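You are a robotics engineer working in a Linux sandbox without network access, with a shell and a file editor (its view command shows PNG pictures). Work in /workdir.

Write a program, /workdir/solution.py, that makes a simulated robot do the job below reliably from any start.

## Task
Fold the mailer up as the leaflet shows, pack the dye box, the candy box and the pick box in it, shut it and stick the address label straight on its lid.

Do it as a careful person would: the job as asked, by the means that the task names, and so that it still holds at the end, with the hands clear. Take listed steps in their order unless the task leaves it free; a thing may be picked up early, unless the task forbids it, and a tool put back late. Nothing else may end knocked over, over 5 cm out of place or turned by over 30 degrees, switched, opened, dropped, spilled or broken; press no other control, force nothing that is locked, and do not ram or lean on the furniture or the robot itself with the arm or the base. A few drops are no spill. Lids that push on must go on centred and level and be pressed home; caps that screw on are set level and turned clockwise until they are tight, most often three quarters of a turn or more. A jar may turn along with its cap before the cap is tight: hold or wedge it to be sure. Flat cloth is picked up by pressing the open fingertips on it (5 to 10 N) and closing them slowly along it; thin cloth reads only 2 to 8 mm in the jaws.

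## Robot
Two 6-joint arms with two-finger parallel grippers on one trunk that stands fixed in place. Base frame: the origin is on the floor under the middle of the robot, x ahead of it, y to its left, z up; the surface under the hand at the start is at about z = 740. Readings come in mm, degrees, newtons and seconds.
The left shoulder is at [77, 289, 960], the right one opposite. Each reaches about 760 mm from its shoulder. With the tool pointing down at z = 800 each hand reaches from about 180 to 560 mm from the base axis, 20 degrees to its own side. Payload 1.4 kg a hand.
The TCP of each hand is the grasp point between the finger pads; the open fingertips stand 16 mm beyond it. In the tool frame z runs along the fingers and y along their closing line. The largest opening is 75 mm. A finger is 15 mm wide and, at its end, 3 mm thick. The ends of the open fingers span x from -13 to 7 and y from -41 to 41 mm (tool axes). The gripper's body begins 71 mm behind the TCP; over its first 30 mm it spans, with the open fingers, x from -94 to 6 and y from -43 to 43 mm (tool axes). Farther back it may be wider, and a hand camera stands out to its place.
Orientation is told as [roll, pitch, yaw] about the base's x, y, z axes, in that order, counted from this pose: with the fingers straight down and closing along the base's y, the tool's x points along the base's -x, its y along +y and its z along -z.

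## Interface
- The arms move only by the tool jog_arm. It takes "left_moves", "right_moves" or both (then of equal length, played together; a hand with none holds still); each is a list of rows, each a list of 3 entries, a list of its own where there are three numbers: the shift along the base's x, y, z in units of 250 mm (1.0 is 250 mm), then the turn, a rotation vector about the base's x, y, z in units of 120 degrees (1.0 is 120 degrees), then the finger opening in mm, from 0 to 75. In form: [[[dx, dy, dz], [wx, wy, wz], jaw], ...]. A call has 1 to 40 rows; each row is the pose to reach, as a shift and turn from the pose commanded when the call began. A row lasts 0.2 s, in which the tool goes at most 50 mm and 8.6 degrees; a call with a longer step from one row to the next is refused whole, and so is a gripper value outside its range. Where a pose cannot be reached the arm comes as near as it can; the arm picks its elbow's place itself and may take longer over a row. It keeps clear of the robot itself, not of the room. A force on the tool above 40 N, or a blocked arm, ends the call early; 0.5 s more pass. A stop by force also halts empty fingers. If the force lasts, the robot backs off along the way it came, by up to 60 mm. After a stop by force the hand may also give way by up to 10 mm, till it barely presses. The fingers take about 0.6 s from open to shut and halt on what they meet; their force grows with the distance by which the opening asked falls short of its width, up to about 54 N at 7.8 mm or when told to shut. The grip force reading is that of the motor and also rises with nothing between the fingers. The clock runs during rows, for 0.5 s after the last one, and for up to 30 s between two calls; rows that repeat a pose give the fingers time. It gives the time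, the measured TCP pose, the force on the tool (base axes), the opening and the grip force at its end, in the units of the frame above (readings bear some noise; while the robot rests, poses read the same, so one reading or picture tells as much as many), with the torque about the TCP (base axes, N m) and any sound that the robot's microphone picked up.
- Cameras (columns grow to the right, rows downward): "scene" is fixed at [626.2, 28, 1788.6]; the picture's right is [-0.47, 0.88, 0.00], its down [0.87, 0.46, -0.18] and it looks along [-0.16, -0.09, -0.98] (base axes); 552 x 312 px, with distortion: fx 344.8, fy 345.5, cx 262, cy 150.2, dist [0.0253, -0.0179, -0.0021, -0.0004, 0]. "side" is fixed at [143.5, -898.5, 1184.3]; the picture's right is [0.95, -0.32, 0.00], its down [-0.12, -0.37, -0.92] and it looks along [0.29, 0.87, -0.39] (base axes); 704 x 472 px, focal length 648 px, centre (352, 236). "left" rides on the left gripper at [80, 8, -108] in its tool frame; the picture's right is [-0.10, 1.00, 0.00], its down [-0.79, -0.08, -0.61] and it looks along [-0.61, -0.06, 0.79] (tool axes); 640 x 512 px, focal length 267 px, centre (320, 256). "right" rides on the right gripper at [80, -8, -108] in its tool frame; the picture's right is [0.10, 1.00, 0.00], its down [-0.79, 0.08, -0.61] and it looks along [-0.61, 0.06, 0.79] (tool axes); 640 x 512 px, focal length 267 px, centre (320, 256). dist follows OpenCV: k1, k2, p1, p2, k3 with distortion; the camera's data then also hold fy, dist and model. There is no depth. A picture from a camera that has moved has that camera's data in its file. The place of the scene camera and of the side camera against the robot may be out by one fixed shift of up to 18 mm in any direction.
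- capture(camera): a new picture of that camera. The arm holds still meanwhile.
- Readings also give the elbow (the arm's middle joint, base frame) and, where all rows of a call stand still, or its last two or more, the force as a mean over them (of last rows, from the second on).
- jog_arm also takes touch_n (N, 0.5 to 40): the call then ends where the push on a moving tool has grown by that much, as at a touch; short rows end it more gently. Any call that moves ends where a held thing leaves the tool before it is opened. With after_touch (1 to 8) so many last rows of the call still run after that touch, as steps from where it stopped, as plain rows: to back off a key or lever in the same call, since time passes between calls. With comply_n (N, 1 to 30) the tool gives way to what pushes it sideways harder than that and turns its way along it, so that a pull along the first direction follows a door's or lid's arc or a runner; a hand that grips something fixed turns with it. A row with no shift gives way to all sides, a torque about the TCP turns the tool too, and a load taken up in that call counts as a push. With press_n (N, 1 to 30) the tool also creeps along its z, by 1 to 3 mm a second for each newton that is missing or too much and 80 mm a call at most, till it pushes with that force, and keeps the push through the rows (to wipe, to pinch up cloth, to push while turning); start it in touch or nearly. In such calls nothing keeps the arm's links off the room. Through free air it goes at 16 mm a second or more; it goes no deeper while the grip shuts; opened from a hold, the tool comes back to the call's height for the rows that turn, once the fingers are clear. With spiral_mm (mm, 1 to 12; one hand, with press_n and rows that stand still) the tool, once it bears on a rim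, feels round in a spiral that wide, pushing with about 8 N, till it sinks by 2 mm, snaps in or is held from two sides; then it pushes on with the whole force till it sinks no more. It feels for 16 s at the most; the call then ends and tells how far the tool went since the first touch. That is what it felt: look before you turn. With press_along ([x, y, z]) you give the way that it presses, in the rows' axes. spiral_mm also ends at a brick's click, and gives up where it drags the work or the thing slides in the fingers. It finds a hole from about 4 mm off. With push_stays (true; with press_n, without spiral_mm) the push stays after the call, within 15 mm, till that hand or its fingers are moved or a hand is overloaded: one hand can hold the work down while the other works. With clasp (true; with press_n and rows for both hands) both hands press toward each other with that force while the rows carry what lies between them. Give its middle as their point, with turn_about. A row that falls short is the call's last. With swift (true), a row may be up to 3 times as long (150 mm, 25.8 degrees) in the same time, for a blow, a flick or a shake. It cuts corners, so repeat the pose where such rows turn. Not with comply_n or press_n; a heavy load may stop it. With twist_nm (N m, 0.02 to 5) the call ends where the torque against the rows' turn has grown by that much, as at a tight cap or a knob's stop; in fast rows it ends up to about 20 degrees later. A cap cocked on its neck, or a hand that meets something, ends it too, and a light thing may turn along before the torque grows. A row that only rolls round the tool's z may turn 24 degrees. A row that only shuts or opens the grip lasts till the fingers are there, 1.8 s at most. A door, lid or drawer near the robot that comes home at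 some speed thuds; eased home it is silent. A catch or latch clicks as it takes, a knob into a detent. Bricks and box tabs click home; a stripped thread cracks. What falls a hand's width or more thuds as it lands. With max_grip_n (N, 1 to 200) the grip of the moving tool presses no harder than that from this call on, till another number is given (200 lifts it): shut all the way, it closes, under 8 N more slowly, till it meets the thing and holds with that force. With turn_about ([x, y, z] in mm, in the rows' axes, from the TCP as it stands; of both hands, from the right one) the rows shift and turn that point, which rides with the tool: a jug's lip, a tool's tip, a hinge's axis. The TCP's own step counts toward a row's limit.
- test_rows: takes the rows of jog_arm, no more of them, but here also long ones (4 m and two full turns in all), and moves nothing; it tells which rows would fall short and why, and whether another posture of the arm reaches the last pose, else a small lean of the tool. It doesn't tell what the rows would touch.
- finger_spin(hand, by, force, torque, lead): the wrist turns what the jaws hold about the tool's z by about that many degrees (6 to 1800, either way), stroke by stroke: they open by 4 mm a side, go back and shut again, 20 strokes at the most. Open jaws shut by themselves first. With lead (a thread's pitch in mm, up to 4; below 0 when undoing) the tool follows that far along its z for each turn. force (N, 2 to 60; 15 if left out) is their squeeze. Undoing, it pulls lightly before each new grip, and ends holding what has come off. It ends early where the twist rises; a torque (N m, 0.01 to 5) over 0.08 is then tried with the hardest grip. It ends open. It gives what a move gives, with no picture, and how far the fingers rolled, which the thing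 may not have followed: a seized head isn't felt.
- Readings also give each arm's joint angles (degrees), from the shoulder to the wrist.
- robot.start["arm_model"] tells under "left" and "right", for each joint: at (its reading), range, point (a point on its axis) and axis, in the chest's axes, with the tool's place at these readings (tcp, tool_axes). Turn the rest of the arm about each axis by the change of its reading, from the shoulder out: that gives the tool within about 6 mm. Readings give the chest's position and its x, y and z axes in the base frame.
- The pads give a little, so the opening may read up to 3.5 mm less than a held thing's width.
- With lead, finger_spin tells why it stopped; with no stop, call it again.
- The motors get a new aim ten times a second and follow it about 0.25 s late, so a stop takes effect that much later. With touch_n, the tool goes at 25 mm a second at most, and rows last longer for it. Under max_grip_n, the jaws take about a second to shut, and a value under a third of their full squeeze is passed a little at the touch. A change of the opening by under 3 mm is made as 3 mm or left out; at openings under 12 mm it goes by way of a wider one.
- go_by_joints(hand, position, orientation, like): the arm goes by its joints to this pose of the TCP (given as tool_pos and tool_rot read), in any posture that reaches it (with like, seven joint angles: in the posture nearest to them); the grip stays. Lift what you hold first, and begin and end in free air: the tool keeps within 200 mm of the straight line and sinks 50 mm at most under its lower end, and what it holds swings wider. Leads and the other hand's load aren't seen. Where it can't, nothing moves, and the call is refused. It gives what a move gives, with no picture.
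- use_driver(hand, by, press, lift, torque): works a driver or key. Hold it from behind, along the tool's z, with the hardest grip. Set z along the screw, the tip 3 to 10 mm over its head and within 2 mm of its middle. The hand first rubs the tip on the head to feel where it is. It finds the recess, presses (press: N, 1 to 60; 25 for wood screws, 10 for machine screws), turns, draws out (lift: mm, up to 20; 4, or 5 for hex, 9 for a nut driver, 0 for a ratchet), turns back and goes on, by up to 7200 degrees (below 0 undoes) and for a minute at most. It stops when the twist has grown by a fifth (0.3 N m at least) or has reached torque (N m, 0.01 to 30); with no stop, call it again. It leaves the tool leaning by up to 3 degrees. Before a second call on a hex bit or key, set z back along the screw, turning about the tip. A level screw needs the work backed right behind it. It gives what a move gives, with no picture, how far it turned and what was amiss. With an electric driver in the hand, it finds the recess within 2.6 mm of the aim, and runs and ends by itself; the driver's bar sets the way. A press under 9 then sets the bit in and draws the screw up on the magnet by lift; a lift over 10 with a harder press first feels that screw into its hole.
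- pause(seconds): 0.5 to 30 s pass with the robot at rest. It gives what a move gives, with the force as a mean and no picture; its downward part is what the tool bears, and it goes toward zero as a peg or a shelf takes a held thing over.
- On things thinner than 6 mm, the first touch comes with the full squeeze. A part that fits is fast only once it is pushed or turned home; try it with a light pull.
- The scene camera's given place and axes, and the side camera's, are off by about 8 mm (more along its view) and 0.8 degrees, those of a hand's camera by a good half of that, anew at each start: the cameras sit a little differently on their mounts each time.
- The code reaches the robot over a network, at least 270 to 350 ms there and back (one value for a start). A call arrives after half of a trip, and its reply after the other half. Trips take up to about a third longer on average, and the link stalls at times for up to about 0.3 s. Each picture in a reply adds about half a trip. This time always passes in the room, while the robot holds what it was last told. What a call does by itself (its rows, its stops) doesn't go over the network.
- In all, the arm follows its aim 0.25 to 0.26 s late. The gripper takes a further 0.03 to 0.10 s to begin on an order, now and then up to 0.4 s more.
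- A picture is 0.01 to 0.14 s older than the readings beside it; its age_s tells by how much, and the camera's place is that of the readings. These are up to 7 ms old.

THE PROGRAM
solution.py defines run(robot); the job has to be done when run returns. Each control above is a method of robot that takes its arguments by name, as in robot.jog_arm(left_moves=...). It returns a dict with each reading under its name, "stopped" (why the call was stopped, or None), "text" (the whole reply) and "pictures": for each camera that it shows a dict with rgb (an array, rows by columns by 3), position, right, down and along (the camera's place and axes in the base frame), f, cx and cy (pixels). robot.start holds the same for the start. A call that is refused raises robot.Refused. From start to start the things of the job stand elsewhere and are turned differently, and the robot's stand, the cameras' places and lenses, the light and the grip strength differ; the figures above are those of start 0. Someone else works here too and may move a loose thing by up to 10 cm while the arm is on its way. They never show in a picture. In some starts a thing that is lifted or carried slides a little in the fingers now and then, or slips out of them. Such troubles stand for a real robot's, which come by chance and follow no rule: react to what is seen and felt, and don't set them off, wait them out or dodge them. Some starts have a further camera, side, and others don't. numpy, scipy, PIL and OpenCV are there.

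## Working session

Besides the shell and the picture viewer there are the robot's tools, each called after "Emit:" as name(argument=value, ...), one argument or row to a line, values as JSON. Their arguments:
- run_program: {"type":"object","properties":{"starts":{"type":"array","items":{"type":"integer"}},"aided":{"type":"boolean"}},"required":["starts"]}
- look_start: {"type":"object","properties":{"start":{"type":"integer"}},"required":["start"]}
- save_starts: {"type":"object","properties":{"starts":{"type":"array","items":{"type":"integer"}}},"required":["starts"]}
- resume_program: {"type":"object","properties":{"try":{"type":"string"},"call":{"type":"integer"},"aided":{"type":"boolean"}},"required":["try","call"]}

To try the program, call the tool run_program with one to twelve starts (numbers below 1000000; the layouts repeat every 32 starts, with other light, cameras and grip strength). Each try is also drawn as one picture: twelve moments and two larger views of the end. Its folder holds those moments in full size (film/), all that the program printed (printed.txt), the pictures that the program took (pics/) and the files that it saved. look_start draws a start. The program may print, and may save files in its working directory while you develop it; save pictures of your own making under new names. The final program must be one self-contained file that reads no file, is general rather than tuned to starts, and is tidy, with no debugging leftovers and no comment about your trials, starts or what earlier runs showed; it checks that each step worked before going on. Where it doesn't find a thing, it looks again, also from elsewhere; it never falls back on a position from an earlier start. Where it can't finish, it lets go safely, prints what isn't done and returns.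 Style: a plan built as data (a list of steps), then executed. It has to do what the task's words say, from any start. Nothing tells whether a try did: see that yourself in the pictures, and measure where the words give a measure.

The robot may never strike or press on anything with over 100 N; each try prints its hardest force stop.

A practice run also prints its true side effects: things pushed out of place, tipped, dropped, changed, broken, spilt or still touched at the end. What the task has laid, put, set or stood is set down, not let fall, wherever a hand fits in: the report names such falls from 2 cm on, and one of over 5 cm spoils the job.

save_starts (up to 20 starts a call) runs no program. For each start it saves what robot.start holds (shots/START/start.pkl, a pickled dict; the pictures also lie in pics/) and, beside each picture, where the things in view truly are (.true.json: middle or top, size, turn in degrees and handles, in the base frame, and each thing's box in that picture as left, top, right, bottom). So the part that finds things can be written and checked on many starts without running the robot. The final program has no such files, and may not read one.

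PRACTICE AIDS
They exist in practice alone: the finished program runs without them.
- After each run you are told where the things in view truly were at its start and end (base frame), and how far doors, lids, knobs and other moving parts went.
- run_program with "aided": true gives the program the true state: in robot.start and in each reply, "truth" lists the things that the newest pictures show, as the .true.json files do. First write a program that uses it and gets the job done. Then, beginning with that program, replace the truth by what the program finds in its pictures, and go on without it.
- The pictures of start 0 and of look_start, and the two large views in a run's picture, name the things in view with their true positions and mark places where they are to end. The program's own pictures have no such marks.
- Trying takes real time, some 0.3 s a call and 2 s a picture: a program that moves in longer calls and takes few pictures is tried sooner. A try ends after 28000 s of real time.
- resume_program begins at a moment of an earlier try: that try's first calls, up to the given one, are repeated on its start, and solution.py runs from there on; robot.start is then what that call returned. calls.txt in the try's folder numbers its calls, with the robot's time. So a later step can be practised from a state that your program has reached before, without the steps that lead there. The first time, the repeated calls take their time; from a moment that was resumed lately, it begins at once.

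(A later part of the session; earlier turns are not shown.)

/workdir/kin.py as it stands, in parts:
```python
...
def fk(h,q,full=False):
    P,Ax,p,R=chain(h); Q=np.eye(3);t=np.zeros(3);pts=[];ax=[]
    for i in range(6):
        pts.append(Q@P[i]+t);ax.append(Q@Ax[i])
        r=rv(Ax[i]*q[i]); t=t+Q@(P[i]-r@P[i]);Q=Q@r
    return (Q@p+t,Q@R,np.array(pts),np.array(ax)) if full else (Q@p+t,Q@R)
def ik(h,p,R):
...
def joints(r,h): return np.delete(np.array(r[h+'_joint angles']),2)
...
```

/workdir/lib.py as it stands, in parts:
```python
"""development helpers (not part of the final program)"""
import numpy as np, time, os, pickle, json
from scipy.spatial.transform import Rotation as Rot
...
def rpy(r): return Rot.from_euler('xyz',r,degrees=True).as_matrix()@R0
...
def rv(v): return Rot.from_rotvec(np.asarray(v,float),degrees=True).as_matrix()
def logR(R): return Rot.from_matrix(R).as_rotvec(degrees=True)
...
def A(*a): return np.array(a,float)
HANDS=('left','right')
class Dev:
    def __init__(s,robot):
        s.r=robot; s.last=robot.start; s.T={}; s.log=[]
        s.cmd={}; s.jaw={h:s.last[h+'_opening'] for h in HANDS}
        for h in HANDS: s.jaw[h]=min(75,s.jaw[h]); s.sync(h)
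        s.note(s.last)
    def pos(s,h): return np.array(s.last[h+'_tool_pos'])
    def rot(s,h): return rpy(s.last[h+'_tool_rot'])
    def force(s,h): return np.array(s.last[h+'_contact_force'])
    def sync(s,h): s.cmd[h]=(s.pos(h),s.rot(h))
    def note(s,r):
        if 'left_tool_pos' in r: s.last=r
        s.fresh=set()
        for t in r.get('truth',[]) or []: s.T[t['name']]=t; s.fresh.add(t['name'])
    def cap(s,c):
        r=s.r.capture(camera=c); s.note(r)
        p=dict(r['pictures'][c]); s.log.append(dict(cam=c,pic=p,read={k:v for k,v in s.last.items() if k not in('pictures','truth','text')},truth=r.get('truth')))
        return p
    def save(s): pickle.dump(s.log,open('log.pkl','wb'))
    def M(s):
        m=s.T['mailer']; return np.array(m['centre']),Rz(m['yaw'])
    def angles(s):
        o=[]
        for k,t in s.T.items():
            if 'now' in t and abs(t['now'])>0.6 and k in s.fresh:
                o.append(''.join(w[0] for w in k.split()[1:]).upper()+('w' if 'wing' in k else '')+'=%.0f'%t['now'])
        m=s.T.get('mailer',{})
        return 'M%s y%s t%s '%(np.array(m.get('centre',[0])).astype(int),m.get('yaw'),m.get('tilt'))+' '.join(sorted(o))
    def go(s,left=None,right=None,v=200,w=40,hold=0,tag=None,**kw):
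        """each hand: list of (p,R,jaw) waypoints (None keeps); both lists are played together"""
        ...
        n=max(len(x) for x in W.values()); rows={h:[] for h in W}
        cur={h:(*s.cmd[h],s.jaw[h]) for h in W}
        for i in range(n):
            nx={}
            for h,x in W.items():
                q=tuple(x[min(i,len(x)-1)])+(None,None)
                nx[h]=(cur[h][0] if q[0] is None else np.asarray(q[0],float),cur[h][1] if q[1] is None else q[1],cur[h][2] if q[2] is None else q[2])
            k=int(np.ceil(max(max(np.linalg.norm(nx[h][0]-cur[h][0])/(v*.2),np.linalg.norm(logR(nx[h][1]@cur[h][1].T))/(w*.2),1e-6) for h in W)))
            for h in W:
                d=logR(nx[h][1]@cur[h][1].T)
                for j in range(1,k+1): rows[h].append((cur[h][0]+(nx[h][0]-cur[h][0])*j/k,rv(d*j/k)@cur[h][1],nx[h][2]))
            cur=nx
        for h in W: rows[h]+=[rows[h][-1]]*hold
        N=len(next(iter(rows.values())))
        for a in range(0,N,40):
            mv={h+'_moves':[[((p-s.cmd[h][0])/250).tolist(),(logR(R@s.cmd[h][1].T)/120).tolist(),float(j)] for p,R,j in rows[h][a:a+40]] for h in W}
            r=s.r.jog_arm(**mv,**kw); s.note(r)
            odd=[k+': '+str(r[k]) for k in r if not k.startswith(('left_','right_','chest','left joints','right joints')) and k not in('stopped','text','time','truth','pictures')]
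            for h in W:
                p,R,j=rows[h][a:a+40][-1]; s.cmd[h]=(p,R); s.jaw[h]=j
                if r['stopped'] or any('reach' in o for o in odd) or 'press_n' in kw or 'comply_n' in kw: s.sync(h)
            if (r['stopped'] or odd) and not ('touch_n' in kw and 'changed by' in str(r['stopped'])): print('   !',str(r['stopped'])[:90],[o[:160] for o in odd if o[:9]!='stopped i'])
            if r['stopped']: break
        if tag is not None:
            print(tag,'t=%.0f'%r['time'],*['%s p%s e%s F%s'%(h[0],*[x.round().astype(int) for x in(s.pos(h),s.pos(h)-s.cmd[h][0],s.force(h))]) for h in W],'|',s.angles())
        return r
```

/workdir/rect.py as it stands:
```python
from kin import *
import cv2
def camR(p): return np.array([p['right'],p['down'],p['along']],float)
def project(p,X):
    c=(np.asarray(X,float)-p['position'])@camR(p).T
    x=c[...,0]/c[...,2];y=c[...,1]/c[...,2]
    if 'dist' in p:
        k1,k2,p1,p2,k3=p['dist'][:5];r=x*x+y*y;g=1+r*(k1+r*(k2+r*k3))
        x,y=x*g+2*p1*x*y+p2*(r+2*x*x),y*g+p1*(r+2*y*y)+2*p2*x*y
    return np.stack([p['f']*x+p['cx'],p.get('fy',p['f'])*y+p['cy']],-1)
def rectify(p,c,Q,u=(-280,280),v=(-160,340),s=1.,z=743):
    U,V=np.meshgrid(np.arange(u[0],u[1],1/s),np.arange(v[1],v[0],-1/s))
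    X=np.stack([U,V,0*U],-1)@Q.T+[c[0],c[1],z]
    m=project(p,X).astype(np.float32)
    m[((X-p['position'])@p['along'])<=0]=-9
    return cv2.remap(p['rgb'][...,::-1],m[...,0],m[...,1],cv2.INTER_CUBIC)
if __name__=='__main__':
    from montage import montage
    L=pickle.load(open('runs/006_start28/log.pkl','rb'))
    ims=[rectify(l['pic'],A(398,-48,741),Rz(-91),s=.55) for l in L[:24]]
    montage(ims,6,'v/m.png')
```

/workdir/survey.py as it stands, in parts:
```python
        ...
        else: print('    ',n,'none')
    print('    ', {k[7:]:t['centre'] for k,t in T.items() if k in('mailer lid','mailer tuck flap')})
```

```bash
cd /workdir; python3 - <<'E'
s=open('lib.py').read()
old=s[s.index("            for h in W:\n                p,R,j=rows[h][a:a+40][-1]"):s.index("            if (r['stopped'] or odd)")]
new='''            for h in W:
                part=rows[h][a:a+40];p,R,j=part[-1]; was=s.cmd[h]
                if r['stopped'] or any('reach' in o for o in odd):
                    m=re.search(r'row (\\d+)',str(r['stopped'] or odd));k=min(int(m.group(1)) if m else len(part),len(part))-1
                    p0,Ra=(part[k-1][:2] if k else was);p1,Rb,j=part[k];dd=p1-p0;L=np.linalg.norm(dd)
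                    if L>.5:
                        f=(s.pos(h)-p0)@dd/L**2; p=p0+f*dd;R=rv(np.clip(f,0,1)*logR(Rb@Ra.T))@Ra
                    else: p,R=p1,Rb
                    if 'touch_n' not in kw: p=s.pos(h)
                if 'press_n' in kw:
                    al=np.array(kw.get('press_along',R[:,2]),float);al/=np.linalg.norm(al);p=p+al*(al@(s.pos(h)-p))
                s.cmd[h]=(p,R); s.jaw[h]=j
            s.moves.append(dict(cmd=dict(s.cmd),kw=kw,hands=list(W),read={k:v for k,v in r.items() if k not in('pictures','truth','text')}))
'''
s=s.replace(old,new).replace("pickle, json","pickle, json, re").replace("s.log=[]","s.log=[]; s.moves=[]").replace("def save(s): pickle.dump(s.log,open('log.pkl','wb'))","def save(s): pickle.dump(s.log,open('log.pkl','wb')); pickle.dump(s.moves,open('moves.pkl','wb'))")
s=s.replace("    def note(s,r):","    def resync(s,h): s.cmd[h]=(s.pos(h),s.cmd[h][1])\n    def note(s,r):")
open('lib.py','w').write(s)
E
cat > solution.py <<'E'
import sys; sys.path.insert(0,'/workdir')
from kin import *
def run(robot):
    d=Dev(robot)
    def P(u,v,z):
        c,Q=d.M(); c[2]=740; return c+Q@A(u,v,z)
    def D(u,v,z): return P(u,v,z)-P(0,0,0)
    Rl=rpy([0,0,0])
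    def tip(u,v,z,R,o=(0,0,16),j=0): return (P(u,v,z)-R@A(*o),R,j)
    d.go(left=tip(-70,-20,100,Rl),right=tip(275,0,140,Rl))
    d.go(left=tip(-70,-20,20,Rl),hold=2)
    d.go(left=tip(-70,-20,-10,Rl),touch_n=4);d.go(left=(None,),hold=8,press_n=14,push_stays=True)
    d.cap('side')
    for name,Rb,o,j in (('flat',rpy([0,0,-91]),(6.5,0,16),0),('side',rpy([0,0,0]),(0,2,16),0),('pad',rpy([0,0,0]),(0,-30,16),60)):
      for tilt in(0,20,40):
        Rr=rv([tilt,0,0])@Rb; out=[]
        if name=='pad' and tilt==0: Rr=rv([8,0,0])@Rb
        d.go(right=tip(262,0,50,Rr,o,j))
        for f in(2,4,8):
            d.go(right=tip(262,0,14,Rr,o,j),hold=2);d.resync('right')
            d.go(right=tip(262,0,-15,Rr,o,j),touch_n=4);z0=d.pos('right')[2]
            p=d.cmd['right'][0]
            d.go(right=(p,),hold=16,press_n=f,press_along=D(-1,0,0).tolist());p=d.cmd['right'][0];F=d.force('right');t=(d.pos('right')+Rr@A(*o)-P(0,0,0))@d.M()[1]
            d.go(right=[(p,)]*4+[(p+D(0,0,16),)],v=12,press_n=f,press_along=D(-1,0,0).tolist())
            a=[d.T['mailer right '+k]['now'] for k in('outer wall','wall top','inner wall')]
            out.append('f%d z%.1f u%.0f F%.0f,%.0f>%.0f'%(f,t[2],t[0],F[1],F[2],sum(a)))
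            d.go(right=tip(262,0,20,Rr,o,j),v=80)
        print(name,tilt,' | '.join(out),d.T['mailer']['centre'][1])
        d.go(right=tip(262,0,50,Rr,o,j))
    d.save()
E
```

```text
(no output)
```

Emit:
run_program(
  starts=[28],
  aided=true,
)

```text
start 28: the program ran to its end; ended at 355 s after 158 calls; force stops 0; side effects: pk box is still touched; picture: runs/012_start28/film.png
truly, at the start (base frame, mm): mailer middle [398.0, -48.0, 741.0], turned -91.0 degrees; dye box middle [297.0, 176.0, 748.0], turned -103.0 degrees; mailer inside top [402.0, -48.0, 743.0], turned -91.0 degrees; candy box middle [419.0, 259.0, 748.0], turned -114.0 degrees; pick box middle [312.0, -389.0, 748.0], turned 175.0 degrees; address label middle [557.0, -285.0, 815.0], turned -121.0 degrees; mailer left front ear middle [308.0, 79.0, 741.0], turned to -0.0 degrees (shut 90.0, open 0.0); mailer right front ear middle [303.0, -173.0, 741.0], turned to -0.0 degrees (shut 90.0, open 0.0); mailer right outer wall middle [396.0, -187.0, 741.0], turned to -0.0 degrees (shut 90.0, open 0.0); mailer right wall top middle [395.0, -225.0, 741.0], turned to 0.0 degrees (shut 90.0, open 0.0); mailer left wall top middle [401.0, 128.0, 741.0], turned to 0.0 degrees (shut 90.0, open 0.0); mailer left outer wall middle [400.0, 90.0, 741.0], turned to -0.0 degrees (shut 90.0, open 0.0); mailer right inner wall middle [395.0, -263.0, 741.0], turned to 0.0 degrees (shut 90.0, open 0.0); mailer left inner wall middle [402.0, 166.0, 741.0], turned to 0.0 degrees (shut 90.0, open 0.0); mailer right back ear middle [489.0, -176.0, 741.0], turned to 0.0 degrees (shut 90.0, open 0.0); mailer front wall middle [304.0, -47.0, 741.0], turned to 0.0 degrees (shut 90.0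, open 0.0)
truly, at the end (base frame, mm): mailer middle [398.0, -48.0, 741.0], turned -91.0 degrees; dye box middle [297.0, 176.0, 748.0], turned -103.0 degrees; mailer inside top [402.0, -48.0, 743.0], turned -91.0 degrees; candy box middle [419.0, 259.0, 748.0], turned -114.0 degrees; pick box middle [310.0, -388.0, 748.0], turned 176.0 degrees; address label middle [557.0, -285.0, 815.0], turned -121.0 degrees; mailer left outer wall middle [399.0, 91.0, 742.0], turned to 0.0 degrees (shut 90.0, open 0.0); mailer right inner wall middle [396.0, -262.0, 743.0], turned to 1.2 degrees (shut 90.0, open 0.0); mailer left front ear middle [307.0, 80.0, 742.0], turned to 0.0 degrees (shut 90.0, open 0.0); mailer right wall top middle [396.0, -225.0, 742.0], turned to 1.1 degrees (shut 90.0, open 0.0); mailer left wall top middle [400.0, 129.0, 742.0], turned to -0.0 degrees (shut 90.0, open 0.0); mailer front wall middle [304.0, -47.0, 741.0], turned to 0.0 degrees (shut 90.0, open 0.0); mailer left back ear middle [492.0, 78.0, 741.0], turned to 0.0 degrees (shut 90.0, open 0.0); mailer right outer wall middle [397.0, -186.0, 742.0], turned to 0.1 degrees (shut 90.0, open 0.0); mailer back wall middle [492.0, -49.0, 742.0], turned to 0.0 degrees (shut 90.0, open 0.0); mailer left inner wall middle [400.0, 167.0, 742.0], turned to -0.0 degrees (shut 90.0, open 0.0)
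truly, parts that move: mailer left front ear turns from 90 (shut) to 0 (open) degrees: -0 at the start, -0 to -0 on the way, 0 at the end; mailer right front ear turns from 90 (shut) to 0 (open) degrees: -0 at the start, -0 to -0 on the way, 0 at the end; mailer right outer wall turns from 90 (shut) to 0 (open) degrees: -0 at the start, -0 to 4 on the way, 0.1 at the end; mailer right wall top turns from 90 (shut) to 0 (open) degrees: 0 at the start, 0 to 5.7 on the way, 1.1 at the end; mailer left wall top turns from 90 (shut) to 0 (open) degrees: 0 at the start, 0 to 0 on the way, -0 at the end; mailer left outer wall turns from 90 (shut) to 0 (open) degrees: -0 at the start, -0 to -0 on the way, 0 at the end; mailer right inner wall turns from 90 (shut) to 0 (open) degrees: 0 at the start, 0 to 5.8 on the way, 1.2 at the end; mailer left inner wall turns from 90 (shut) to 0 (open) degrees: 0 at the start, 0 to 0 on the way, -0 at the end
flat 0 f2 z-0.8 u259 F-2,5>0 | f4 z-0.6 u258 F-6,5>0 | f8 z-1.2 u256 F-9,15>1 -48.0
flat 20 f2 z2.9 u260 F-1,2>1 | f4 z3.1 u257 F-7,3>1 | f8 z2.7 u253 F-10,9>1 -48.0
flat 40 f2 z12.3 u254 F-4,0>1 | f4 z12.2 u246 F-4,1>1 | f8 z11.4 u226 F-4,1>1 -48.0
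side 0 f2 z-0.6 u257 F-3,2>1 | f4 z-0.4 u246 F-5,1>9 | f8 z-0.3 u244 F-7,1>12 -48.0
side 20 f2 z-0.4 u251 F-3,3>1 | f4 z-0.4 u258 F-4,3>1 | f8 z-0.4 u255 F-9,6>6 -48.0
side 40 f2 z0.3 u252 F-4,-0>2 | f4 z0.1 u250 F-5,1>7 | f8 z-0.2 u247 F-10,5>6 -48.0
pad 0 f2 z-0.8 u245 F-3,0>8 | f4 z-1.4 u244 F-4,0>8 | f8 z-1.7 u241 F-7,1>11 -48.0
pad 20 f2 z-0.6 u249 F-3,2>1 | f4 z-1.2 u257 F-6,4>1 | f8 z-1.9 u244 F-5,5>6 -48.0
pad 40 f2 z0.1 u251 F-4,-0>2 | f4 z-0.6 u254 F-8,4>2 | f8 z-1.3 u253 F-9,9>5 -48.0
```

```bash
cd /workdir; cat > solution.py <<'E'
import sys; sys.path.insert(0,'/workdir')
from kin import *
def run(robot):
    d=Dev(robot)
    def P(u,v,z):
        c,Q=d.M(); c[2]=740; return c+Q@A(u,v,z)
    def D(u,v,z): return P(u,v,z)-P(0,0,0)
    Rl=rpy([0,0,-70])
    def tip(u,v,z,R,o=(0,0,16),j=0): return (P(u,v,z)-R@A(*o),R,j)
    Rr=rv([0,-8,0])@rpy([0,0,89]);o=(0,20,16);j=40
    d.go(right=tip(60,-140,100,Rr,o,j));d.go(left=tip(-85,35,100,Rl))
    d.go(left=tip(-85,35,20,Rl),hold=2)
    d.go(left=tip(-85,35,-10,Rl),touch_n=4);d.go(left=(None,),hold=8,press_n=14,push_stays=True)
    d.go(right=tip(60,-140,14,Rr,o,j),hold=2);d.resync('right')
    d.go(right=tip(60,-140,-15,Rr,o,j),touch_n=4,tag='touch');d.cap('side')
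    p=d.cmd['right'][0]
    d.go(right=(p+D(0,17,0),),v=10,press_n=1.5,press_along=[0,0,-1],tag='slid');d.cap('right')
    def arc(a,r,back=0): a=np.radians(a);return tip(60,-59-r*np.cos(a),1+r*np.sin(a),Rr,o,j)
    d.go(right=[arc(a,64) for a in (5,10,20,30)],v=20,tag='30')
    d.go(right=[arc(a,66) for a in (40,50)],v=20,tag='50');d.cap('side')
    d.go(right=tip(60,-140,50,Rr,o,j),v=50,tag='rel')
    d.go(right=tip(60,-140,80,Rr,o,0),v=50,tag='rel')
    Rs=rv([0,-15,0])@rpy([0,0,89])
    d.go(right=tip(60,-140,10,Rs),v=80)
    for v,z in((-110,20),(-90,35),(-70,45),(-55,50),(-40,50),(-25,45),(-12,35),(0,25)):
        d.go(right=tip(60,v,z,Rs),v=40,hold=2);a=d.angles();F=d.force('right')
        d.go(right=tip(60,min(v-30,-95) if v<-50 else -80,z,Rs),v=60,hold=3);print(v,z,F,a[20:],'->',d.angles()[20:])
    d.go(right=tip(60,-130,60,Rs));d.cap('side');d.cap('scene')
    for i in range(3):
        d.note(robot.pause(seconds=15));print(d.angles(),d.force('left'))
    d.save()
E
```

```text
(no output)
```

Emit:
run_program(
  starts=[28],
  aided=true,
)

```text
start 28: the program ran to its end; ended at 116 s after 38 calls; force stops 0; side effects: pk box is still touched; picture: runs/013_start28/film.png
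truly, at the start (base frame, mm): mailer middle [398.0, -48.0, 741.0], turned -91.0 degrees; dye box middle [297.0, 176.0, 748.0], turned -103.0 degrees; mailer inside top [402.0, -48.0, 743.0], turned -91.0 degrees; candy box middle [419.0, 259.0, 748.0], turned -114.0 degrees; pick box middle [312.0, -389.0, 748.0], turned 175.0 degrees; address label middle [557.0, -285.0, 815.0], turned -121.0 degrees; mailer left front ear middle [308.0, 79.0, 741.0], turned to -0.0 degrees (shut 90.0, open 0.0); mailer right front ear middle [303.0, -173.0, 741.0], turned to -0.0 degrees (shut 90.0, open 0.0); mailer right outer wall middle [396.0, -187.0, 741.0], turned to -0.0 degrees (shut 90.0, open 0.0); mailer right wall top middle [395.0, -225.0, 741.0], turned to 0.0 degrees (shut 90.0, open 0.0); mailer left wall top middle [401.0, 128.0, 741.0], turned to 0.0 degrees (shut 90.0, open 0.0); mailer left outer wall middle [400.0, 90.0, 741.0], turned to -0.0 degrees (shut 90.0, open 0.0); mailer right inner wall middle [395.0, -263.0, 741.0], turned to 0.0 degrees (shut 90.0, open 0.0); mailer left inner wall middle [402.0, 166.0, 741.0], turned to 0.0 degrees (shut 90.0, open 0.0); mailer right back ear middle [489.0, -176.0, 741.0], turned to 0.0 degrees (shut 90.0, open 0.0); mailer front wall middle [304.0, -47.0, 741.0], turned to 0.0 degrees (shut 90.0, open 0.0)
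truly, at the end (base frame, mm): mailer middle [398.0, -48.0, 741.0], turned -91.0 degrees; dye box middle [297.0, 176.0, 748.0], turned -103.0 degrees; mailer inside top [402.0, -48.0, 743.0], turned -91.0 degrees; candy box middle [419.0, 259.0, 748.0], turned -114.0 degrees; pick box middle [312.0, -389.0, 748.0], turned 175.0 degrees; address label middle [557.0, -285.0, 815.0], turned -121.0 degrees; mailer left outer wall middle [400.0, 90.0, 742.0], turned to 0.0 degrees (shut 90.0, open 0.0); mailer left back ear middle [493.0, 77.0, 742.0], turned to 0.0 degrees (shut 90.0, open 0.0); mailer left wall top middle [401.0, 129.0, 742.0], turned to -0.0 degrees (shut 90.0, open 0.0); mailer right front ear middle [304.0, -173.0, 742.0], turned to -0.0 degrees (shut 90.0, open 0.0); mailer front wall middle [305.0, -47.0, 742.0], turned to 0.8 degrees (shut 90.0, open 0.0); mailer back wall middle [493.0, -49.0, 741.0], turned to 0.0 degrees (shut 90.0, open 0.0); mailer left inner wall middle [401.0, 166.0, 742.0], turned to -0.0 degrees (shut 90.0, open 0.0); mailer left front ear middle [308.0, 80.0, 742.0], turned to -0.0 degrees (shut 90.0, open 0.0); mailer left lid wing middle [587.0, 67.0, 741.0], turned to 0.0 degrees (shut 90.0, open 0.0); mailer right outer wall middle [396.0, -187.0, 742.0], turned to -0.0 degrees (shut 90.0, open 0.0)
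truly, parts that move: mailer left front ear turns from 90 (shut) to 0 (open) degrees: -0 at the start, -0 to -0 on the way, -0 at the end; mailer right front ear turns from 90 (shut) to 0 (open) degrees: -0 at the start, -0 to -0 on the way, -0 at the end; mailer right outer wall turns from 90 (shut) to 0 (open) degrees: -0 at the start, -0 to -0 on the way, -0 at the end; mailer right wall top turns from 90 (shut) to 0 (open) degrees: 0 at the start, 0 to 0 on the way, -0 at the end; mailer left wall top turns from 90 (shut) to 0 (open) degrees: 0 at the start, 0 to 0 on the way, -0 at the end; mailer left outer wall turns from 90 (shut) to 0 (open) degrees: -0 at the start, -0 to -0 on the way, 0 at the end; mailer right inner wall turns from 90 (shut) to 0 (open) degrees: 0 at the start, 0 to 0 on the way, 0 at the end; mailer left inner wall turns from 90 (shut) to 0 (open) degrees: 0 at the start, 0 to 0 on the way, -0 at the end
touch t=16 r p[ 272 -107  762] e[-1  0  0] F[0 2 3] | M[398 -48 741] y-91.0 t0 
slid t=19 r p[ 285 -108  761] e[-5 -1  0] F[-3 -1  3] | M[398 -48 741] y-91.0 t0 
30 t=22 r p[ 299 -104  790] e[-1  2 -2] F[ 0  1 -2] | M[398 -48 741] y-91.0 t0 FW=1
50 t=24 r p[ 314 -104  809] e[ 0  3 -1] F[-1  0 -2] | M[398 -48 741] y-91.0 t0 FW=1
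rel t=26 r p[ 275 -106  808] e[ 0  0 -1] F[ 3  2 -1] | M[398 -48 741] y-91.0 t0 FW=1
rel t=28 r p[ 277 -103  837] e[ 3  3 -2] F[-1  1 -2] | M[398 -48 741] y-91.0 t0 FW=1
-110 20 [-3.2 -1.5  1.3] 0 t0 FW=1 -> 0 t0 FW=1
-90 35 [-2.3 -2.8  1.5] 0 t0 FW=1 -> 0 t0 FW=1
-70 45 [-2.4 -2.3  1.4] 0 t0 FW=1 -> 0 t0 FW=1
-55 50 [-2.8 -1.7  0.6] 0 t0 FW=1 -> 0 t0 FW=1
-40 50 [-2.6 -2.   0.5] 0 t0 FW=1 -> 0 t0 FW=1
   ! None ['right hand out of reach, approached as far as the arm can: row 6 (row 6: the arm would meet the other arm; short by 6.0 mm and 0.0 degrees)']
-25 45 [-2.1 -2.4  0.5] 0 t0 FW=1 -> 0 t0 FW=1
   ! None ['right hand out of reach, approached as far as the arm can: row 7 (row 7: the arm would meet the other arm; short by 6.0 mm and 0.0 degrees)']
-12 35 [-3.2 -2.4  1.2] 0 t0 FW=1 -> 0 t0 FW=1
   ! None ['right hand out of reach, approached as far as the arm can: row 8 (row 8: the arm would meet the other arm; short by 9.0 mm and 0.0 degrees)']
0 25 [-2.8 -2.5  0.6] 0 t0 FW=1 -> 0 t0 FW=1
M[398 -48 741] y-91.0 t0 FW=1 [-0.5 -1.2 16.1]
M[398 -48 741] y-91.0 t0 FW=1 [-1.1 -1.9 14.9]
M[398 -48 741] y-91.0 t0 FW=1 [ 0.1 -1.  15.8]
```

```bash
cd /workdir; cat > vis.py <<'E'
from rect import *
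from scipy.ndimage import map_coordinates
def mirror(p): return [(-u,v) for u,v in p[::-1]]
def sym(p): return p+mirror(p)
def flipv(p): return [(u,-v) for u,v in p[::-1]]
EAR=[(100,61.5),(149.5,61.5),(153.5,65.5),(153.5,110.5),(129,124),(100,126.5)]
WING=[(92.5,131.5),(104.6,133.6),(114.7,138.6),(124.8,146.1),(134.9,156.2),(152.8,180.8),(152.8,214.5),(92.5,236.3)]
# name: parent, hinge point, hinge axis, outline (anticlockwise)
PANELS={'base':(None,(0,0),(1,0),sym([(103.3,-59),(103.3,59)])),
 'front':('base',(0,-59),(-1,0),[(0,-118.2),(7.3,-121.2),(10.3,-128.5),(100,-128.5),(100,-59),(-100,-59),(-100,-128.5),(-10.3,-128.5),(-7.3,-121.2)]),
 'back':('base',(0,59),(1,0),sym([(100,59),(100,129.2)])),
 'lid':('back',(0,129.2),(1,0),sym([(92.5,129.2),(92.5,243.6)])),
 'flap':('lid',(0,243.6),(1,0),sym([(88.7,243.6),(88.7,287),(86,296),(79,303.5),(70,306.6)]))}
for s,n in((1,'R'),(-1,'L')):
    f=(lambda p:p) if s>0 else mirror
    for k,par,u,poly in(('outer','base',103.3,[(103.3,-59.2),(173.3,-59.2),(173.3,59.2),(103.3,59.2)]),('top','outer'+n,173.3,[(173.3,-56),(180.1,-55.7),(180.1,55.7),(173.3,56)]),
        ('inner','top'+n,180.1,[(180.1,-55.7),(247.3,-53),(247.3,53),(180.1,55.7)]),('bear','back',100,EAR),('fear','front',100,flipv(EAR)),('wing','lid',92.5,WING)):
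        PANELS[k+n]=(par,(s*u,0),(0,-s),f(poly))
TRUE={'front':'front wall','back':'back wall','lid':'lid','flap':'tuck flap'}
for n,w in(('R','right'),('L','left')):
    for k,t in(('outer','outer wall'),('top','wall top'),('inner','inner wall'),('bear','back ear'),('fear','front ear'),('wing','lid wing')): TRUE[k+n]=w+' '+t
def frames(ang):
    F={}
    for k,(par,h,a,_) in PANELS.items():
        if par is None: F[k]=(np.eye(3),np.zeros(3));continue
        R,t=F[par];h=A(*h,0);r=rv(A(*a,0)*ang.get(k,0.));F[k]=(R@r,t+R@(h-r@h))
    return F
def inside(poly,P):
    poly=np.asarray(poly);a=poly;b=np.roll(poly,-1,0);x=P[:,0,None];y=P[:,1,None]
    with np.errstate(all='ignore'):
        return (((a[:,1]>y)!=(b[:,1]>y))&(x<(b[:,0]-a[:,0])*(y-a[:,1])/(b[:,1]-a[:,1])+a[:,0])).sum(1)%2==1
def edge_samples(step=5):
    S={}
    for k,(_,_,_,poly) in PANELS.items():
        p=np.array(poly,float);o=[]
        for a,b in zip(p,np.roll(p,-1,0)):
            L=np.linalg.norm(b-a);n=max(1,int(L/step));t=(b-a)/L
            for i in range(n): o.append([*(a+(b-a)*(i+.5)/n),*t])
        S[k]=np.array(o)
    return S
SAMPLES=edge_samples()
def covered(F,eye,X,skip=None):
    """is there card on the ray from eye through X (mailer frame)"""
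    hit=np.zeros(len(X),bool);D=X-eye
    for k,(R,t) in F.items():
        e=(eye-t)@R;d=D@R
        with np.errstate(all='ignore'): s=-e[2]/d[:,2]
        hit|=(s>0)&inside(PANELS[k][3],e[:2]+s[:,None]*d[:,:2])
    return hit
def redness(rgb):
    f=rgb.astype(np.float32);return f[...,0]-1.7*f[...,1]
def moved(p,x,pivot):
    """camera p after a turn x[3:] (degrees) about pivot and a shift x[:3]"""
    r=rv(x[3:]);q=dict(p);q['position']=pivot+r@(p['position']-pivot)+x[:3]
    for k in('right','down','along'): q[k]=r@p[k]
    return q
def silhouette(p,c,Q,ang,gap=4):
    F=frames(ang);eye=(p['position']-c)@Q;X=[];T=[];N=[];K=[];Lc=[]
    for k,(R,t) in F.items():
        s=SAMPLES[k];z=np.zeros((len(s),1));x=np.hstack([s[:,:2],z]);tg=np.hstack([s[:,2:],z])@R.T;w=x@R.T+t
        n=np.cross(tg,w-eye);n/=np.linalg.norm(n,axis=1)[:,None]
        n*=np.sign((n*(np.hstack([s[:,3:],-s[:,2:3],z])@R.T)).sum(1))[:,None]
        x[:,2]=1.4*np.sign(n@R[:,2])
        X.append(x@R.T+t);T.append(tg);N.append(n);K+=[k]*len(s);Lc.append(x)
    X,T,N,Lc=map(np.vstack,(X,T,N,Lc));K=np.array(K)
    ok=~covered(F,eye,X+N*1.)&~covered(F,eye,X+N*gap)&((X@Q.T+c-p['position'])@p['along']>40)
    return X[ok],N[ok],K[ok],Lc[ok]
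def search(p,red,Xw,Nw,reach):
    a=project(p,Xw);n=project(p,Xw+Nw)-a;sc=np.linalg.norm(n,axis=1);n/=sc[:,None]
    ts=np.arange(-reach-3,reach+3.01,.5);pts=a[:,None]+n[:,None]*ts[None,:,None]
    v=map_coordinates(red,[pts[...,1],pts[...,0]],order=1,cval=np.nan)
    g=map_coordinates(p['rgb'][...,1],[pts[...,1],pts[...,0]],order=1,output=np.float32)
    r=v+1.7*g
    i=np.arange(6,len(ts)-7)
    good=(v[:,i]>0)&(v[:,i+1]<=0)&(v[:,i-5]>.12*r[:,i-5]+4)&(v[:,i+6]<-.1*r[:,i+6]-4)&(r[:,i+6]>.5*r[:,i-5])
    cost=np.where(good,np.abs(ts[i]),1e9);j=cost.argmin(1);k=np.arange(len(a));ok=cost[k,j]<1e8;j=i[j]
    with np.errstate(all='ignore'): t=ts[j]+.5*v[k,j]/(v[k,j]-v[k,j+1])
    return ok,a+n*t[:,None],n
def fit_camera(p,c,Q,ang={},reaches=(25,14,8,4,3,2),prior=(15,15,15,5,5,5)):
    red=cv2.GaussianBlur(redness(p['rgb']),(0,0),.7);x=np.zeros(6);pv=p['position'];W=np.diag(1/np.array(prior,float)**2)
    for reach in reaches:
        q=moved(p,x,pv);X,N,K,_=silhouette(q,c,Q,ang);Xw=X@Q.T+c
        ok,m,n=search(q,red,Xw,N@Q.T,reach);Xw,m,n=Xw[ok],m[ok],n[ok]
        res=lambda x:((project(moved(p,x,pv),Xw)-m)*n).sum(1)
        for it in range(4):
            r=res(x);J=np.array([(res(x+e*.01)-r)/.01 for e in np.eye(6)]).T
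            s=max(.6,reach/4);w=1/(1+(r/s)**2)/s**2/4
            H=J.T@(J*w[:,None]);x=x-np.linalg.solve(H+W,J.T@(w*r)+W@x)
    return moved(p,x,pv),x,H,res(x),m
def draw(p,c,Q,ang={},im=None,col=(255,255,0),s=1):
    im=cv2.resize(p['rgb'][...,::-1],None,fx=s,fy=s,interpolation=cv2.INTER_CUBIC) if im is None else im
    for k,(R,t) in frames(ang).items():
        P=np.array([[*a,1.4] for a in PANELS[k][3]])@R.T+t;W=P@Q.T+c
        if ((W-p['position'])@p['along']).min()>10: cv2.polylines(im,[(((project(p,W)+.5)*s-.5)*16).astype(np.int32)],True,col,1,cv2.LINE_AA,4)
    return im
if __name__=='__main__':
    L=pickle.load(open('runs/006_start28/log.pkl','rb'));c,Q=A(398,-48,741.4),Rz(-91);O=[]
    for l in L:
        p=l['pic'];t0=time.time();q,x,H,r,m=fit_camera(p,c,Q);h=l['cam']
        s=''
        if h in HANDS:
            t=np.array(l['read'][h+'_tool_pos'])+16*rpy(l['read'][h+'_tool_rot'])[:,2];s=p['position']+rv(x[3:])@(t-p['position'])+x[:3]-t
            O.append((h,l['read'],p,q,x,H))
        print(h,x,len(r),'%.2f'%np.median(abs(r)),'tip',s,joints(l['read'],h).round() if h in HANDS else '')
    print(time.time()-t0);pickle.dump(O,open('v/fits.pkl','wb'))
E
python3 vis.py
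```

```text
left [-9.8 -5.  14.4  1.  -0.5  0.2] 270 0.23 tip [-8.7 -2.7 14.9] [32. 22. 85. 73. 90. 32.]
left [-4.2  3.5 18.2  0.4  0.1  0.3] 232 0.19 tip [-4.1  4.4 17.9] [ 28.  26. 106.  57.  95. -31.]
left [-3.6 10.3 15.6  1.   0.2  0.4] 240 0.18 tip [-3.5 12.4 14.3] [ 40.  40.  68.  71.  90. -50.]
left [-9.2 -4.7 15.5  0.8 -0.2  0.1] 185 0.26 tip [-8.8 -2.9 15.7] [19. 46. 67. 67. 90. 19.]
left [-16.2   4.6  10.3   0.8   0.1   0.5] 167 0.23 tip [-15.8   6.6   9.4] [28. 52. 53. 56. 90. -2.]
left [-4.5 -1.2 14.8  1.1 -0.8  0.3] 266 0.24 tip [-2.5  1.4 14.8] [46. 51. 69. 73. 87. 15.]
left [-1.6 11.9 15.6  0.7  0.8  0.5] 197 0.32 tip [-2.6 13.2 14.9] [ 30.  37.  99.  45.  90. -60.]
left [  0.8 -13.2  10.5   1.2  -0.6   0.6] 148 0.28 tip [  1.2 -10.4  12.4] [34. 42. 85. 71. 99. 65.]
left [ 3.  11.5 15.4  0.4  1.1  0.3] 210 0.27 tip [ 1.1 12.1 15.8] [  13.   32.   82.   66.   91. -107.]
right [-5.5  1.7  7.  -0.4  0.1 -1.1] 284 0.22 tip [-5.5 -0.9  6.8] [32. 22. 84. 73. 90. 32.]
right [-0.6 -4.6  9.5  0.1  0.7 -1.4] 219 0.28 tip [-0.8 -5.   9.3] [ 28.  26. 106.  57.  95. -31.]
right [-0.1 -8.   6.6 -0.9  0.8 -1.1] 170 0.18 tip [-0.4 -9.8  5.5] [ 40.  40.  68.  71.  91. -49.]
right [-5.7  2.1  9.2 -0.3  0.2 -1.2] 159 0.32 tip [-6.  -0.4  8.9] [19. 46. 67. 67. 90. 18.]
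right [-8.2 -4.6  5.  -0.3  0.9 -1.1] 173 0.19 tip [-8.4 -7.   3.1] [28. 51. 53. 56. 90. -2.]
right [-0.4 -3.   5.5 -1.  -0.3 -1.2] 216 0.17 tip [ 1.  -6.2  5.2] [46. 51. 69. 74. 86. 15.]
right [ 1.4 -8.4  6.4 -0.3  1.4 -1.1] 151 0.18 tip [-0.2 -8.9  6.2] [ 30.  37.  99.  45.  91. -59.]
right [ 0.8  4.   2.5 -1.  -0.6 -1.1] 137 0.30 tip [0.7 1.  4.3] [34. 42. 85. 70. 99. 65.]
right [ 3.1 -7.7  5.7  0.2  1.5 -1.2] 249 0.19 tip [ 1.3 -6.3  7.1] [  12.   32.   83.   65.   90. -107.]
scene [-0.4 -6.5 17.1  0.1 -0.   0.3] 339 0.18 tip  
side [ 7.9  7.9  3.3 -0.1  0.8  0.2] 269 0.16 tip  
right [ 0.8 -0.8 14.2  0.5 -0.8 -1.3] 116 0.18 tip [ 2.6 -1.6 15.3] [27. 49. 89. 43. 89. 27.]
side [ 8.5  7.9  2.5 -0.1  0.8  0.3] 260 0.16 tip  
0.048325300216674805
```

```bash
cd /workdir; cat > calfit.py <<'E'
from vis import *
from scipy.optimize import least_squares
O=pickle.load(open('v/fits.pkl','rb'))
def gtorque(h,q):
    p,R,P,Ax=fk(h,q,True)
    ms=[(1.2,(P[1]+P[2])/2,2),(1.0,(P[2]+P[3])/2,3),(.45,(P[3]+P[4])/2,4),(.4,P[4],5),(.7,P[4]+80*R[:,2],6)]
    return np.array([sum(np.cross(c-P[i],A(0,0,-9.81*m))@Ax[i] for m,c,n in ms if i<n)/1000 for i in range(6)])
for h in HANDS:
  D=[o for o in O if o[0]==h][:9]
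  for mode in(0,1,2):
    def res(z,show=False):
        out=[z[:3]/8,z[3:6]/.5,z[6:12]/2,z[12:15]/.3]
        for _,rd,p,q,x,H in D:
            t=np.array(rd[h+'_tool_pos']);R=rpy(rd[h+'_tool_rot']);q0=ik(h,t,R)
            dq=z[6:12]*(mode>0)
            if mode>1: dq=dq+np.r_[0,z[12:15],0,0]*gtorque(h,q0)
            t1,R1=fk(h,q0+dq)
            pos=t1+R1@(R.T@(p['position']-t)+z[:3]);Rc=R1@rv(z[3:6])@R.T
            e=np.r_[pos-p['position'],logR(Rc)]-x
            C=np.linalg.inv(H)+np.diag([.5,.5,.5,.1,.1,.1])**2
            out.append(np.linalg.cholesky(np.linalg.inv(C)).T@e)
            if show: print('    ',e,np.sqrt(np.diag(C)))
        return np.concatenate(out)
    r=least_squares(res,np.zeros(15));np.set_printoptions(precision=2)
    print(h,mode,'%.1f'%r.cost,r.x[:3],r.x[3:6],r.x[6:12],r.x[12:]);np.set_printoptions(precision=1)
  res(r.x,True)
E
python3 calfit.py; python3 - <<'E'
import sys; sys.path.insert(0,'/workdir')
from kin import *
M=pickle.load(open('/workdir/runs/012_start28/moves.pkl','rb'))+pickle.load(open('/workdir/runs/013_start28/moves.pkl','rb'))
X=[];Y=[];h='right'
for a,m in zip(M,M[1:]):
    if m['kw'] or h not in m['hands']: continue
    rd=m['read'];t=np.array(rd[h+'_tool_pos']);R=rpy(rd[h+'_tool_rot']);q=ik(h,t,R);qc=ik(h,*m['cmd'][h])
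    p,R,P,Ax=fk(h,q,True);F=np.array(rd[h+'_contact_force']);T=np.array(rd[h+'_ft_torque'])
    X.append(q-qc);Y.append([a@(np.cross(p-o,F)/1000+T) for a,o in zip(Ax,P)])
X=np.radians(X);Y=np.array(Y);np.set_printoptions(precision=2)
print(len(X),np.degrees(X.mean(0)),np.degrees(X.std(0)),Y.std(0),[round(np.polyfit(X[:,i],Y[:,i],1)[0],1) for i in range(6)],[round(np.corrcoef(X[:,i],Y[:,i])[0,1],2) for i in range(6)])
E
```

```text
left 0 362.2 [  8.54  -3.69 -14.81] [-0.26  0.24 -0.37] [0. 0. 0. 0. 0. 0.] [0. 0. 0.]
left 1 83.2 [ 10.51  -4.1  -16.87] [ 0.25 -0.65  0.03] [-0.15  1.14 -1.06  0.82  0.91  0.31] [0. 0. 0.]
left 2 70.8 [ 10.3   -4.14 -14.43] [ 0.18 -0.63  0.03] [-0.15  0.88 -0.81  1.34  0.87  0.31] [ 0.01 -0.12  0.79]
     [2.2 0.3 1.1 0.1 0.2 0.2] [0.8 1.1 0.9 0.2 0.1 0.1]
     [-0.3  0.3  0.1  0.2  0.   0. ] [0.7 0.6 0.9 0.1 0.1 0.1]
     [ 0.6  0.4  0.4 -0.4  0.1 -0. ] [0.8 0.8 0.7 0.2 0.1 0.1]
     [ 0.9  0.9 -1.2  0.1  0.2  0.3] [0.8 0.8 0.8 0.1 0.2 0.1]
     [1.3 0.2 0.1 0.  0.3 0.2] [0.9 1.1 1.5 0.2 0.2 0.2]
     [-0.9 -0.2  1.  -0.4  0.2 -0. ] [0.6 0.8 0.6 0.1 0.1 0.1]
     [-0.7 -1.4  0.4 -0.  -0.2 -0.1] [0.6 0.6 0.6 0.1 0.1 0.1]
     [-2.1  0.1 -0.9  0.  -0.  -0.7] [1.  1.  1.4 0.3 0.2 0.1]
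     [-0.1  1.2 -0.2  0.2  0.1  0.1] [1.3 0.8 1.  0.1 0.2 0.1]
right 0 390.2 [ 5.1  -0.08 -6.84] [-0.22  0.33  1.14] [0. 0. 0. 0. 0. 0.] [0. 0. 0.]
right 1 110.6 [ 5.81 -0.54 -8.06] [-0.35 -0.56  0.03] [-0.41  1.   -0.91  1.01  0.31  0.78] [0. 0. 0.]
right 2 92.8 [ 5.64 -0.52 -4.83] [-0.29 -0.56  0.03] [-0.41  0.47 -0.41  1.7   0.27  0.76] [ 0.03 -0.2   0.92]
     [ 2.2 -1.5  1.2 -0.1  0.1 -0.1] [1.  1.3 0.8 0.2 0.2 0.1]
     [-0.3  0.3 -0.7 -0.2 -0.1  0.2] [0.7 0.8 0.7 0.2 0.1 0.1]
     [ 0.5  0.1  0.3  0.5  0.1 -0.1] [0.9 1.5 0.8 0.2 0.1 0.1]
     [ 1.5 -3.1 -2.5 -0.   0.2  0.1] [0.9 1.4 0.7 0.2 0.2 0.1]
     [ 1.2 -1.4 -0.5  0.1  0.1 -0. ] [0.8 1.4 1.  0.2 0.2 0.2]
     [-1.1  1.4  1.8  0.5  0.3 -0. ] [0.6 0.9 0.6 0.1 0.1 0.1]
     [-0.9  0.7 -0.   0.  -0.2 -0.1] [0.6 0.6 0.6 0.1 0.1 0.1]
     [-1.1  0.3  1.8  0.1  0.3  0.2] [0.8 1.2 1.  0.2 0.2 0.2]
     [-0.3 -1.2 -0.3 -0.3  0.  -0. ] [0.9 0.8 0.7 0.1 0.1 0.1]
96 [ 0.68  0.04  0.12 -0.49  0.12  1.74] [1.05 0.52 0.71 1.12 0.79 1.36] [0.27 0.39 0.75 0.55 0.14 0.09] [np.float64(-0.1), np.float64(14.0), np.float64(14.1), np.float64(-6.7), np.float64(2.4), np.float64(1.3)] [np.float64(-0.01), np.float64(0.32), np.float64(0.23), np.float64(-0.24), np.float64(0.24), np.float64(0.35)]
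```

```bash
cd /workdir; cat > solution.py <<'E'
import sys; sys.path.insert(0,'/workdir')
from kin import *
def run(robot):
    d=Dev(robot);h='right';R=rpy([0,0,0])
    d.go(left=([300,330,950],R,0),right=([400,-130,850],R,0))
    def offs(tag):
        e=[]
        for s in(1,-1):
            d.go(right=(A(400,-130,850)+s*A(20,20,20),rv(s*A(-3,3,3))@R));d.go(right=([400,-130,850],R),v=40,hold=3)
            e.append(np.r_[d.pos(h)-d.cmd[h][0],logR(d.rot(h)@d.cmd[h][1].T)])
        m=np.mean(e,0);print(tag,m,'dead',(e[0]-e[1])/2)
        d.cmd[h]=(d.cmd[h][0]+m[:3],rv(m[3:])@d.cmd[h][1])
    offs('start');offs('again')
    n0=len(d.moves)
    for p,Rr in(([400,-130],R),([330,-250],rpy([0,0,-90])),([520,-100],rpy([0,-20,0]))):
        d.go(right=([*p,790],Rr))
        for dd in((0,0,10),(0,0,-1),(0,0,-4),(0,0,-8),(6,0,-8),(-6,0,-8),(0,8,-8),(0,-8,-8),(0,0,-8),(0,0,30)): d.go(right=(A(*p,758)+dd,),v=30,hold=4)
    pickle.dump(d.moves[n0:],open('id.pkl','wb'))
    offs('plain')
    d.go(right=([400,-130,775],R));d.go(right=([400,-130,740],R),touch_n=5,tag='touch');d.go(right=([400,-130,850],R));offs('after touch')
    d.go(right=([400,-130,768],R));d.go(right=(None,),hold=10,press_n=12,tag='press');d.go(right=(None,),hold=5,tag='after');d.go(right=([400,-130,850],R));offs('after press')
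    d.go(right=([400,-130,768],R));d.go(right=(None,),hold=10,press_n=12,push_stays=True,tag='press');d.go(right=(None,),hold=5,tag='after');d.go(right=([400,-130,850],R));offs('after stays')
    d.go(right=([400,-130,768],R));d.go(right=(None,),hold=10,press_n=6,push_stays=True,tag='press');d.go(right=([380,-130,d.cmd[h][0][2]],),v=20,press_n=6,tag='drag');d.go(right=([400,-130,850],R));offs('after drag')
    d.save()
E
```

```text
(no output)
```

Emit:
run_program(
  starts=[28],
  aided=true,
)

```text
start 28: the program ran to its end; ended at 151 s after 77 calls; force stops 0; side effects: none; picture: runs/014_start28/film.png
truly, at the start (base frame, mm): mailer middle [398.0, -48.0, 741.0], turned -91.0 degrees; dye box middle [297.0, 176.0, 748.0], turned -103.0 degrees; mailer inside top [402.0, -48.0, 743.0], turned -91.0 degrees; candy box middle [419.0, 259.0, 748.0], turned -114.0 degrees; pick box middle [312.0, -389.0, 748.0], turned 175.0 degrees; address label middle [557.0, -285.0, 815.0], turned -121.0 degrees; mailer left front ear middle [308.0, 79.0, 741.0], turned to -0.0 degrees (shut 90.0, open 0.0); mailer right front ear middle [303.0, -173.0, 741.0], turned to -0.0 degrees (shut 90.0, open 0.0); mailer right outer wall middle [396.0, -187.0, 741.0], turned to -0.0 degrees (shut 90.0, open 0.0); mailer right wall top middle [395.0, -225.0, 741.0], turned to 0.0 degrees (shut 90.0, open 0.0); mailer left wall top middle [401.0, 128.0, 741.0], turned to 0.0 degrees (shut 90.0, open 0.0); mailer left outer wall middle [400.0, 90.0, 741.0], turned to -0.0 degrees (shut 90.0, open 0.0); mailer right inner wall middle [395.0, -263.0, 741.0], turned to 0.0 degrees (shut 90.0, open 0.0); mailer left inner wall middle [402.0, 166.0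, 741.0], turned to 0.0 degrees (shut 90.0, open 0.0); mailer right back ear middle [489.0, -176.0, 741.0], turned to 0.0 degrees (shut 90.0, open 0.0); mailer front wall middle [304.0, -47.0, 741.0], turned to 0.0 degrees (shut 90.0, open 0.0)
truly, at the end (base frame, mm): mailer middle [398.0, -48.0, 741.0], turned -91.0 degrees; dye box middle [297.0, 176.0, 748.0], turned -103.0 degrees; mailer inside top [402.0, -48.0, 743.0], turned -91.0 degrees; candy box middle [419.0, 259.0, 748.0], turned -114.0 degrees; pick box middle [312.0, -389.0, 748.0], turned 175.0 degrees; address label middle [557.0, -285.0, 815.0], turned -121.0 degrees; mailer right outer wall middle [395.0, -187.0, 742.0], turned to 0.0 degrees (shut 90.0, open 0.0); mailer right wall top middle [395.0, -225.0, 742.0], turned to -0.0 degrees (shut 90.0, open 0.0); mailer right back ear middle [488.0, -176.0, 742.0], turned to 0.1 degrees (shut 90.0, open 0.0); mailer right front ear middle [303.0, -173.0, 742.0], turned to 0.0 degrees (shut 90.0, open 0.0); mailer back wall middle [492.0, -50.0, 741.0], turned to -0.0 degrees (shut 90.0, open 0.0); mailer right inner wall middle [394.0, -263.0, 742.0], turned to -0.0 degrees (shut 90.0, open 0.0); mailer front wall middle [304.0, -47.0, 742.0], turned to 0.0 degrees (shut 90.0, open 0.0); fresh egg middle [318.0, 356.0, 772.0], turned -90.0 degrees; fresh egg middle [318.0, 418.0, 772.0], turned -90.0 degrees; fresh egg middle [390.0, 356.0, 772.0], turned -90.0 degrees
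truly, parts that move: mailer left front ear turns from 90 (shut) to 0 (open) degrees: -0 at the start, -0 to -0 on the way, -0 at the end; mailer right front ear turns from 90 (shut) to 0 (open) degrees: -0 at the start, -0 to -0 on the way, 0 at the end; mailer right outer wall turns from 90 (shut) to 0 (open) degrees: -0 at the start, -0 to -0 on the way, 0 at the end; mailer right wall top turns from 90 (shut) to 0 (open) degrees: 0 at the start, 0 to 0 on the way, -0 at the end; mailer left wall top turns from 90 (shut) to 0 (open) degrees: 0 at the start, 0 to 0 on the way, 0 at the end; mailer left outer wall turns from 90 (shut) to 0 (open) degrees: -0 at the start, -0 to -0 on the way, -0 at the end; mailer right inner wall turns from 90 (shut) to 0 (open) degrees: 0 at the start, 0 to 0 on the way, -0 at the end; mailer left inner wall turns from 90 (shut) to 0 (open) degrees: 0 at the start, 0 to 0 on the way, 0 at the end
start [-0.6  0.  -0.2 -0.1 -0.   0.3] dead [-0.2 -1.4 -1.1 -0.6  0.3  0.2]
again [ 0.2 -0.4  0.3 -0.2 -0.1 -0. ] dead [-1.4 -1.5 -1.5 -0.6  0.4  0.2]
plain [-0.3  0.  -0.5  0.1  0.1  0.2] dead [-0.7 -1.6 -0.8 -0.6  0.2  0.3]
touch t=98 r p[ 399 -128  760] e[-1  2  0] F[3 0 4] | M[398 -48 741] y-91.0 t0 
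after touch [-0.8  0.  -1.4 -0.  -0.1 -0.2] dead [-0.5 -1.2 -0.3 -0.7  0.2  0.3]
press t=111 r p[ 398 -128  758] e[-2  2  0] F[ 3  2 14] | M[398 -48 741] y-91.0 t0 
after t=113 r p[ 398 -128  758] e[-2  2  0] F[ 4  1 12] | M[398 -48 741] y-91.0 t0 
after press [-1.2  1.6 -6.1 -0.1  0.1  0.1] dead [-1.  -1.7 -0.9 -0.6  0.2  0.3]
press t=126 r p[ 397 -130  758] e[-3  0  0] F[-2  0 13] | M[398 -48 741] y-91.0 t0 
after t=128 r p[ 397 -130  758] e[-3  0  0] F[-2 -1 12] | M[398 -48 741] y-91.0 t0 
after stays [-1.3 -1.1 -7.6 -0.1  0.  -0.1] dead [-0.7 -1.  -1.2 -0.7  0.4  0.2]
press t=141 r p[ 400 -130  759] e[0 0 0] F[2 2 9] | M[398 -48 741] y-91.0 t0 
drag t=142 r p[ 396 -128  759] e[16  2  0] F[ 5 -1 10] | M[398 -48 741] y-91.0 t0 
after drag [ 1.1 -0.7 -4.1  0.1 -0.1  0.2] dead [-0.3 -1.5 -1.7 -0.8  0.1  0.1]
```

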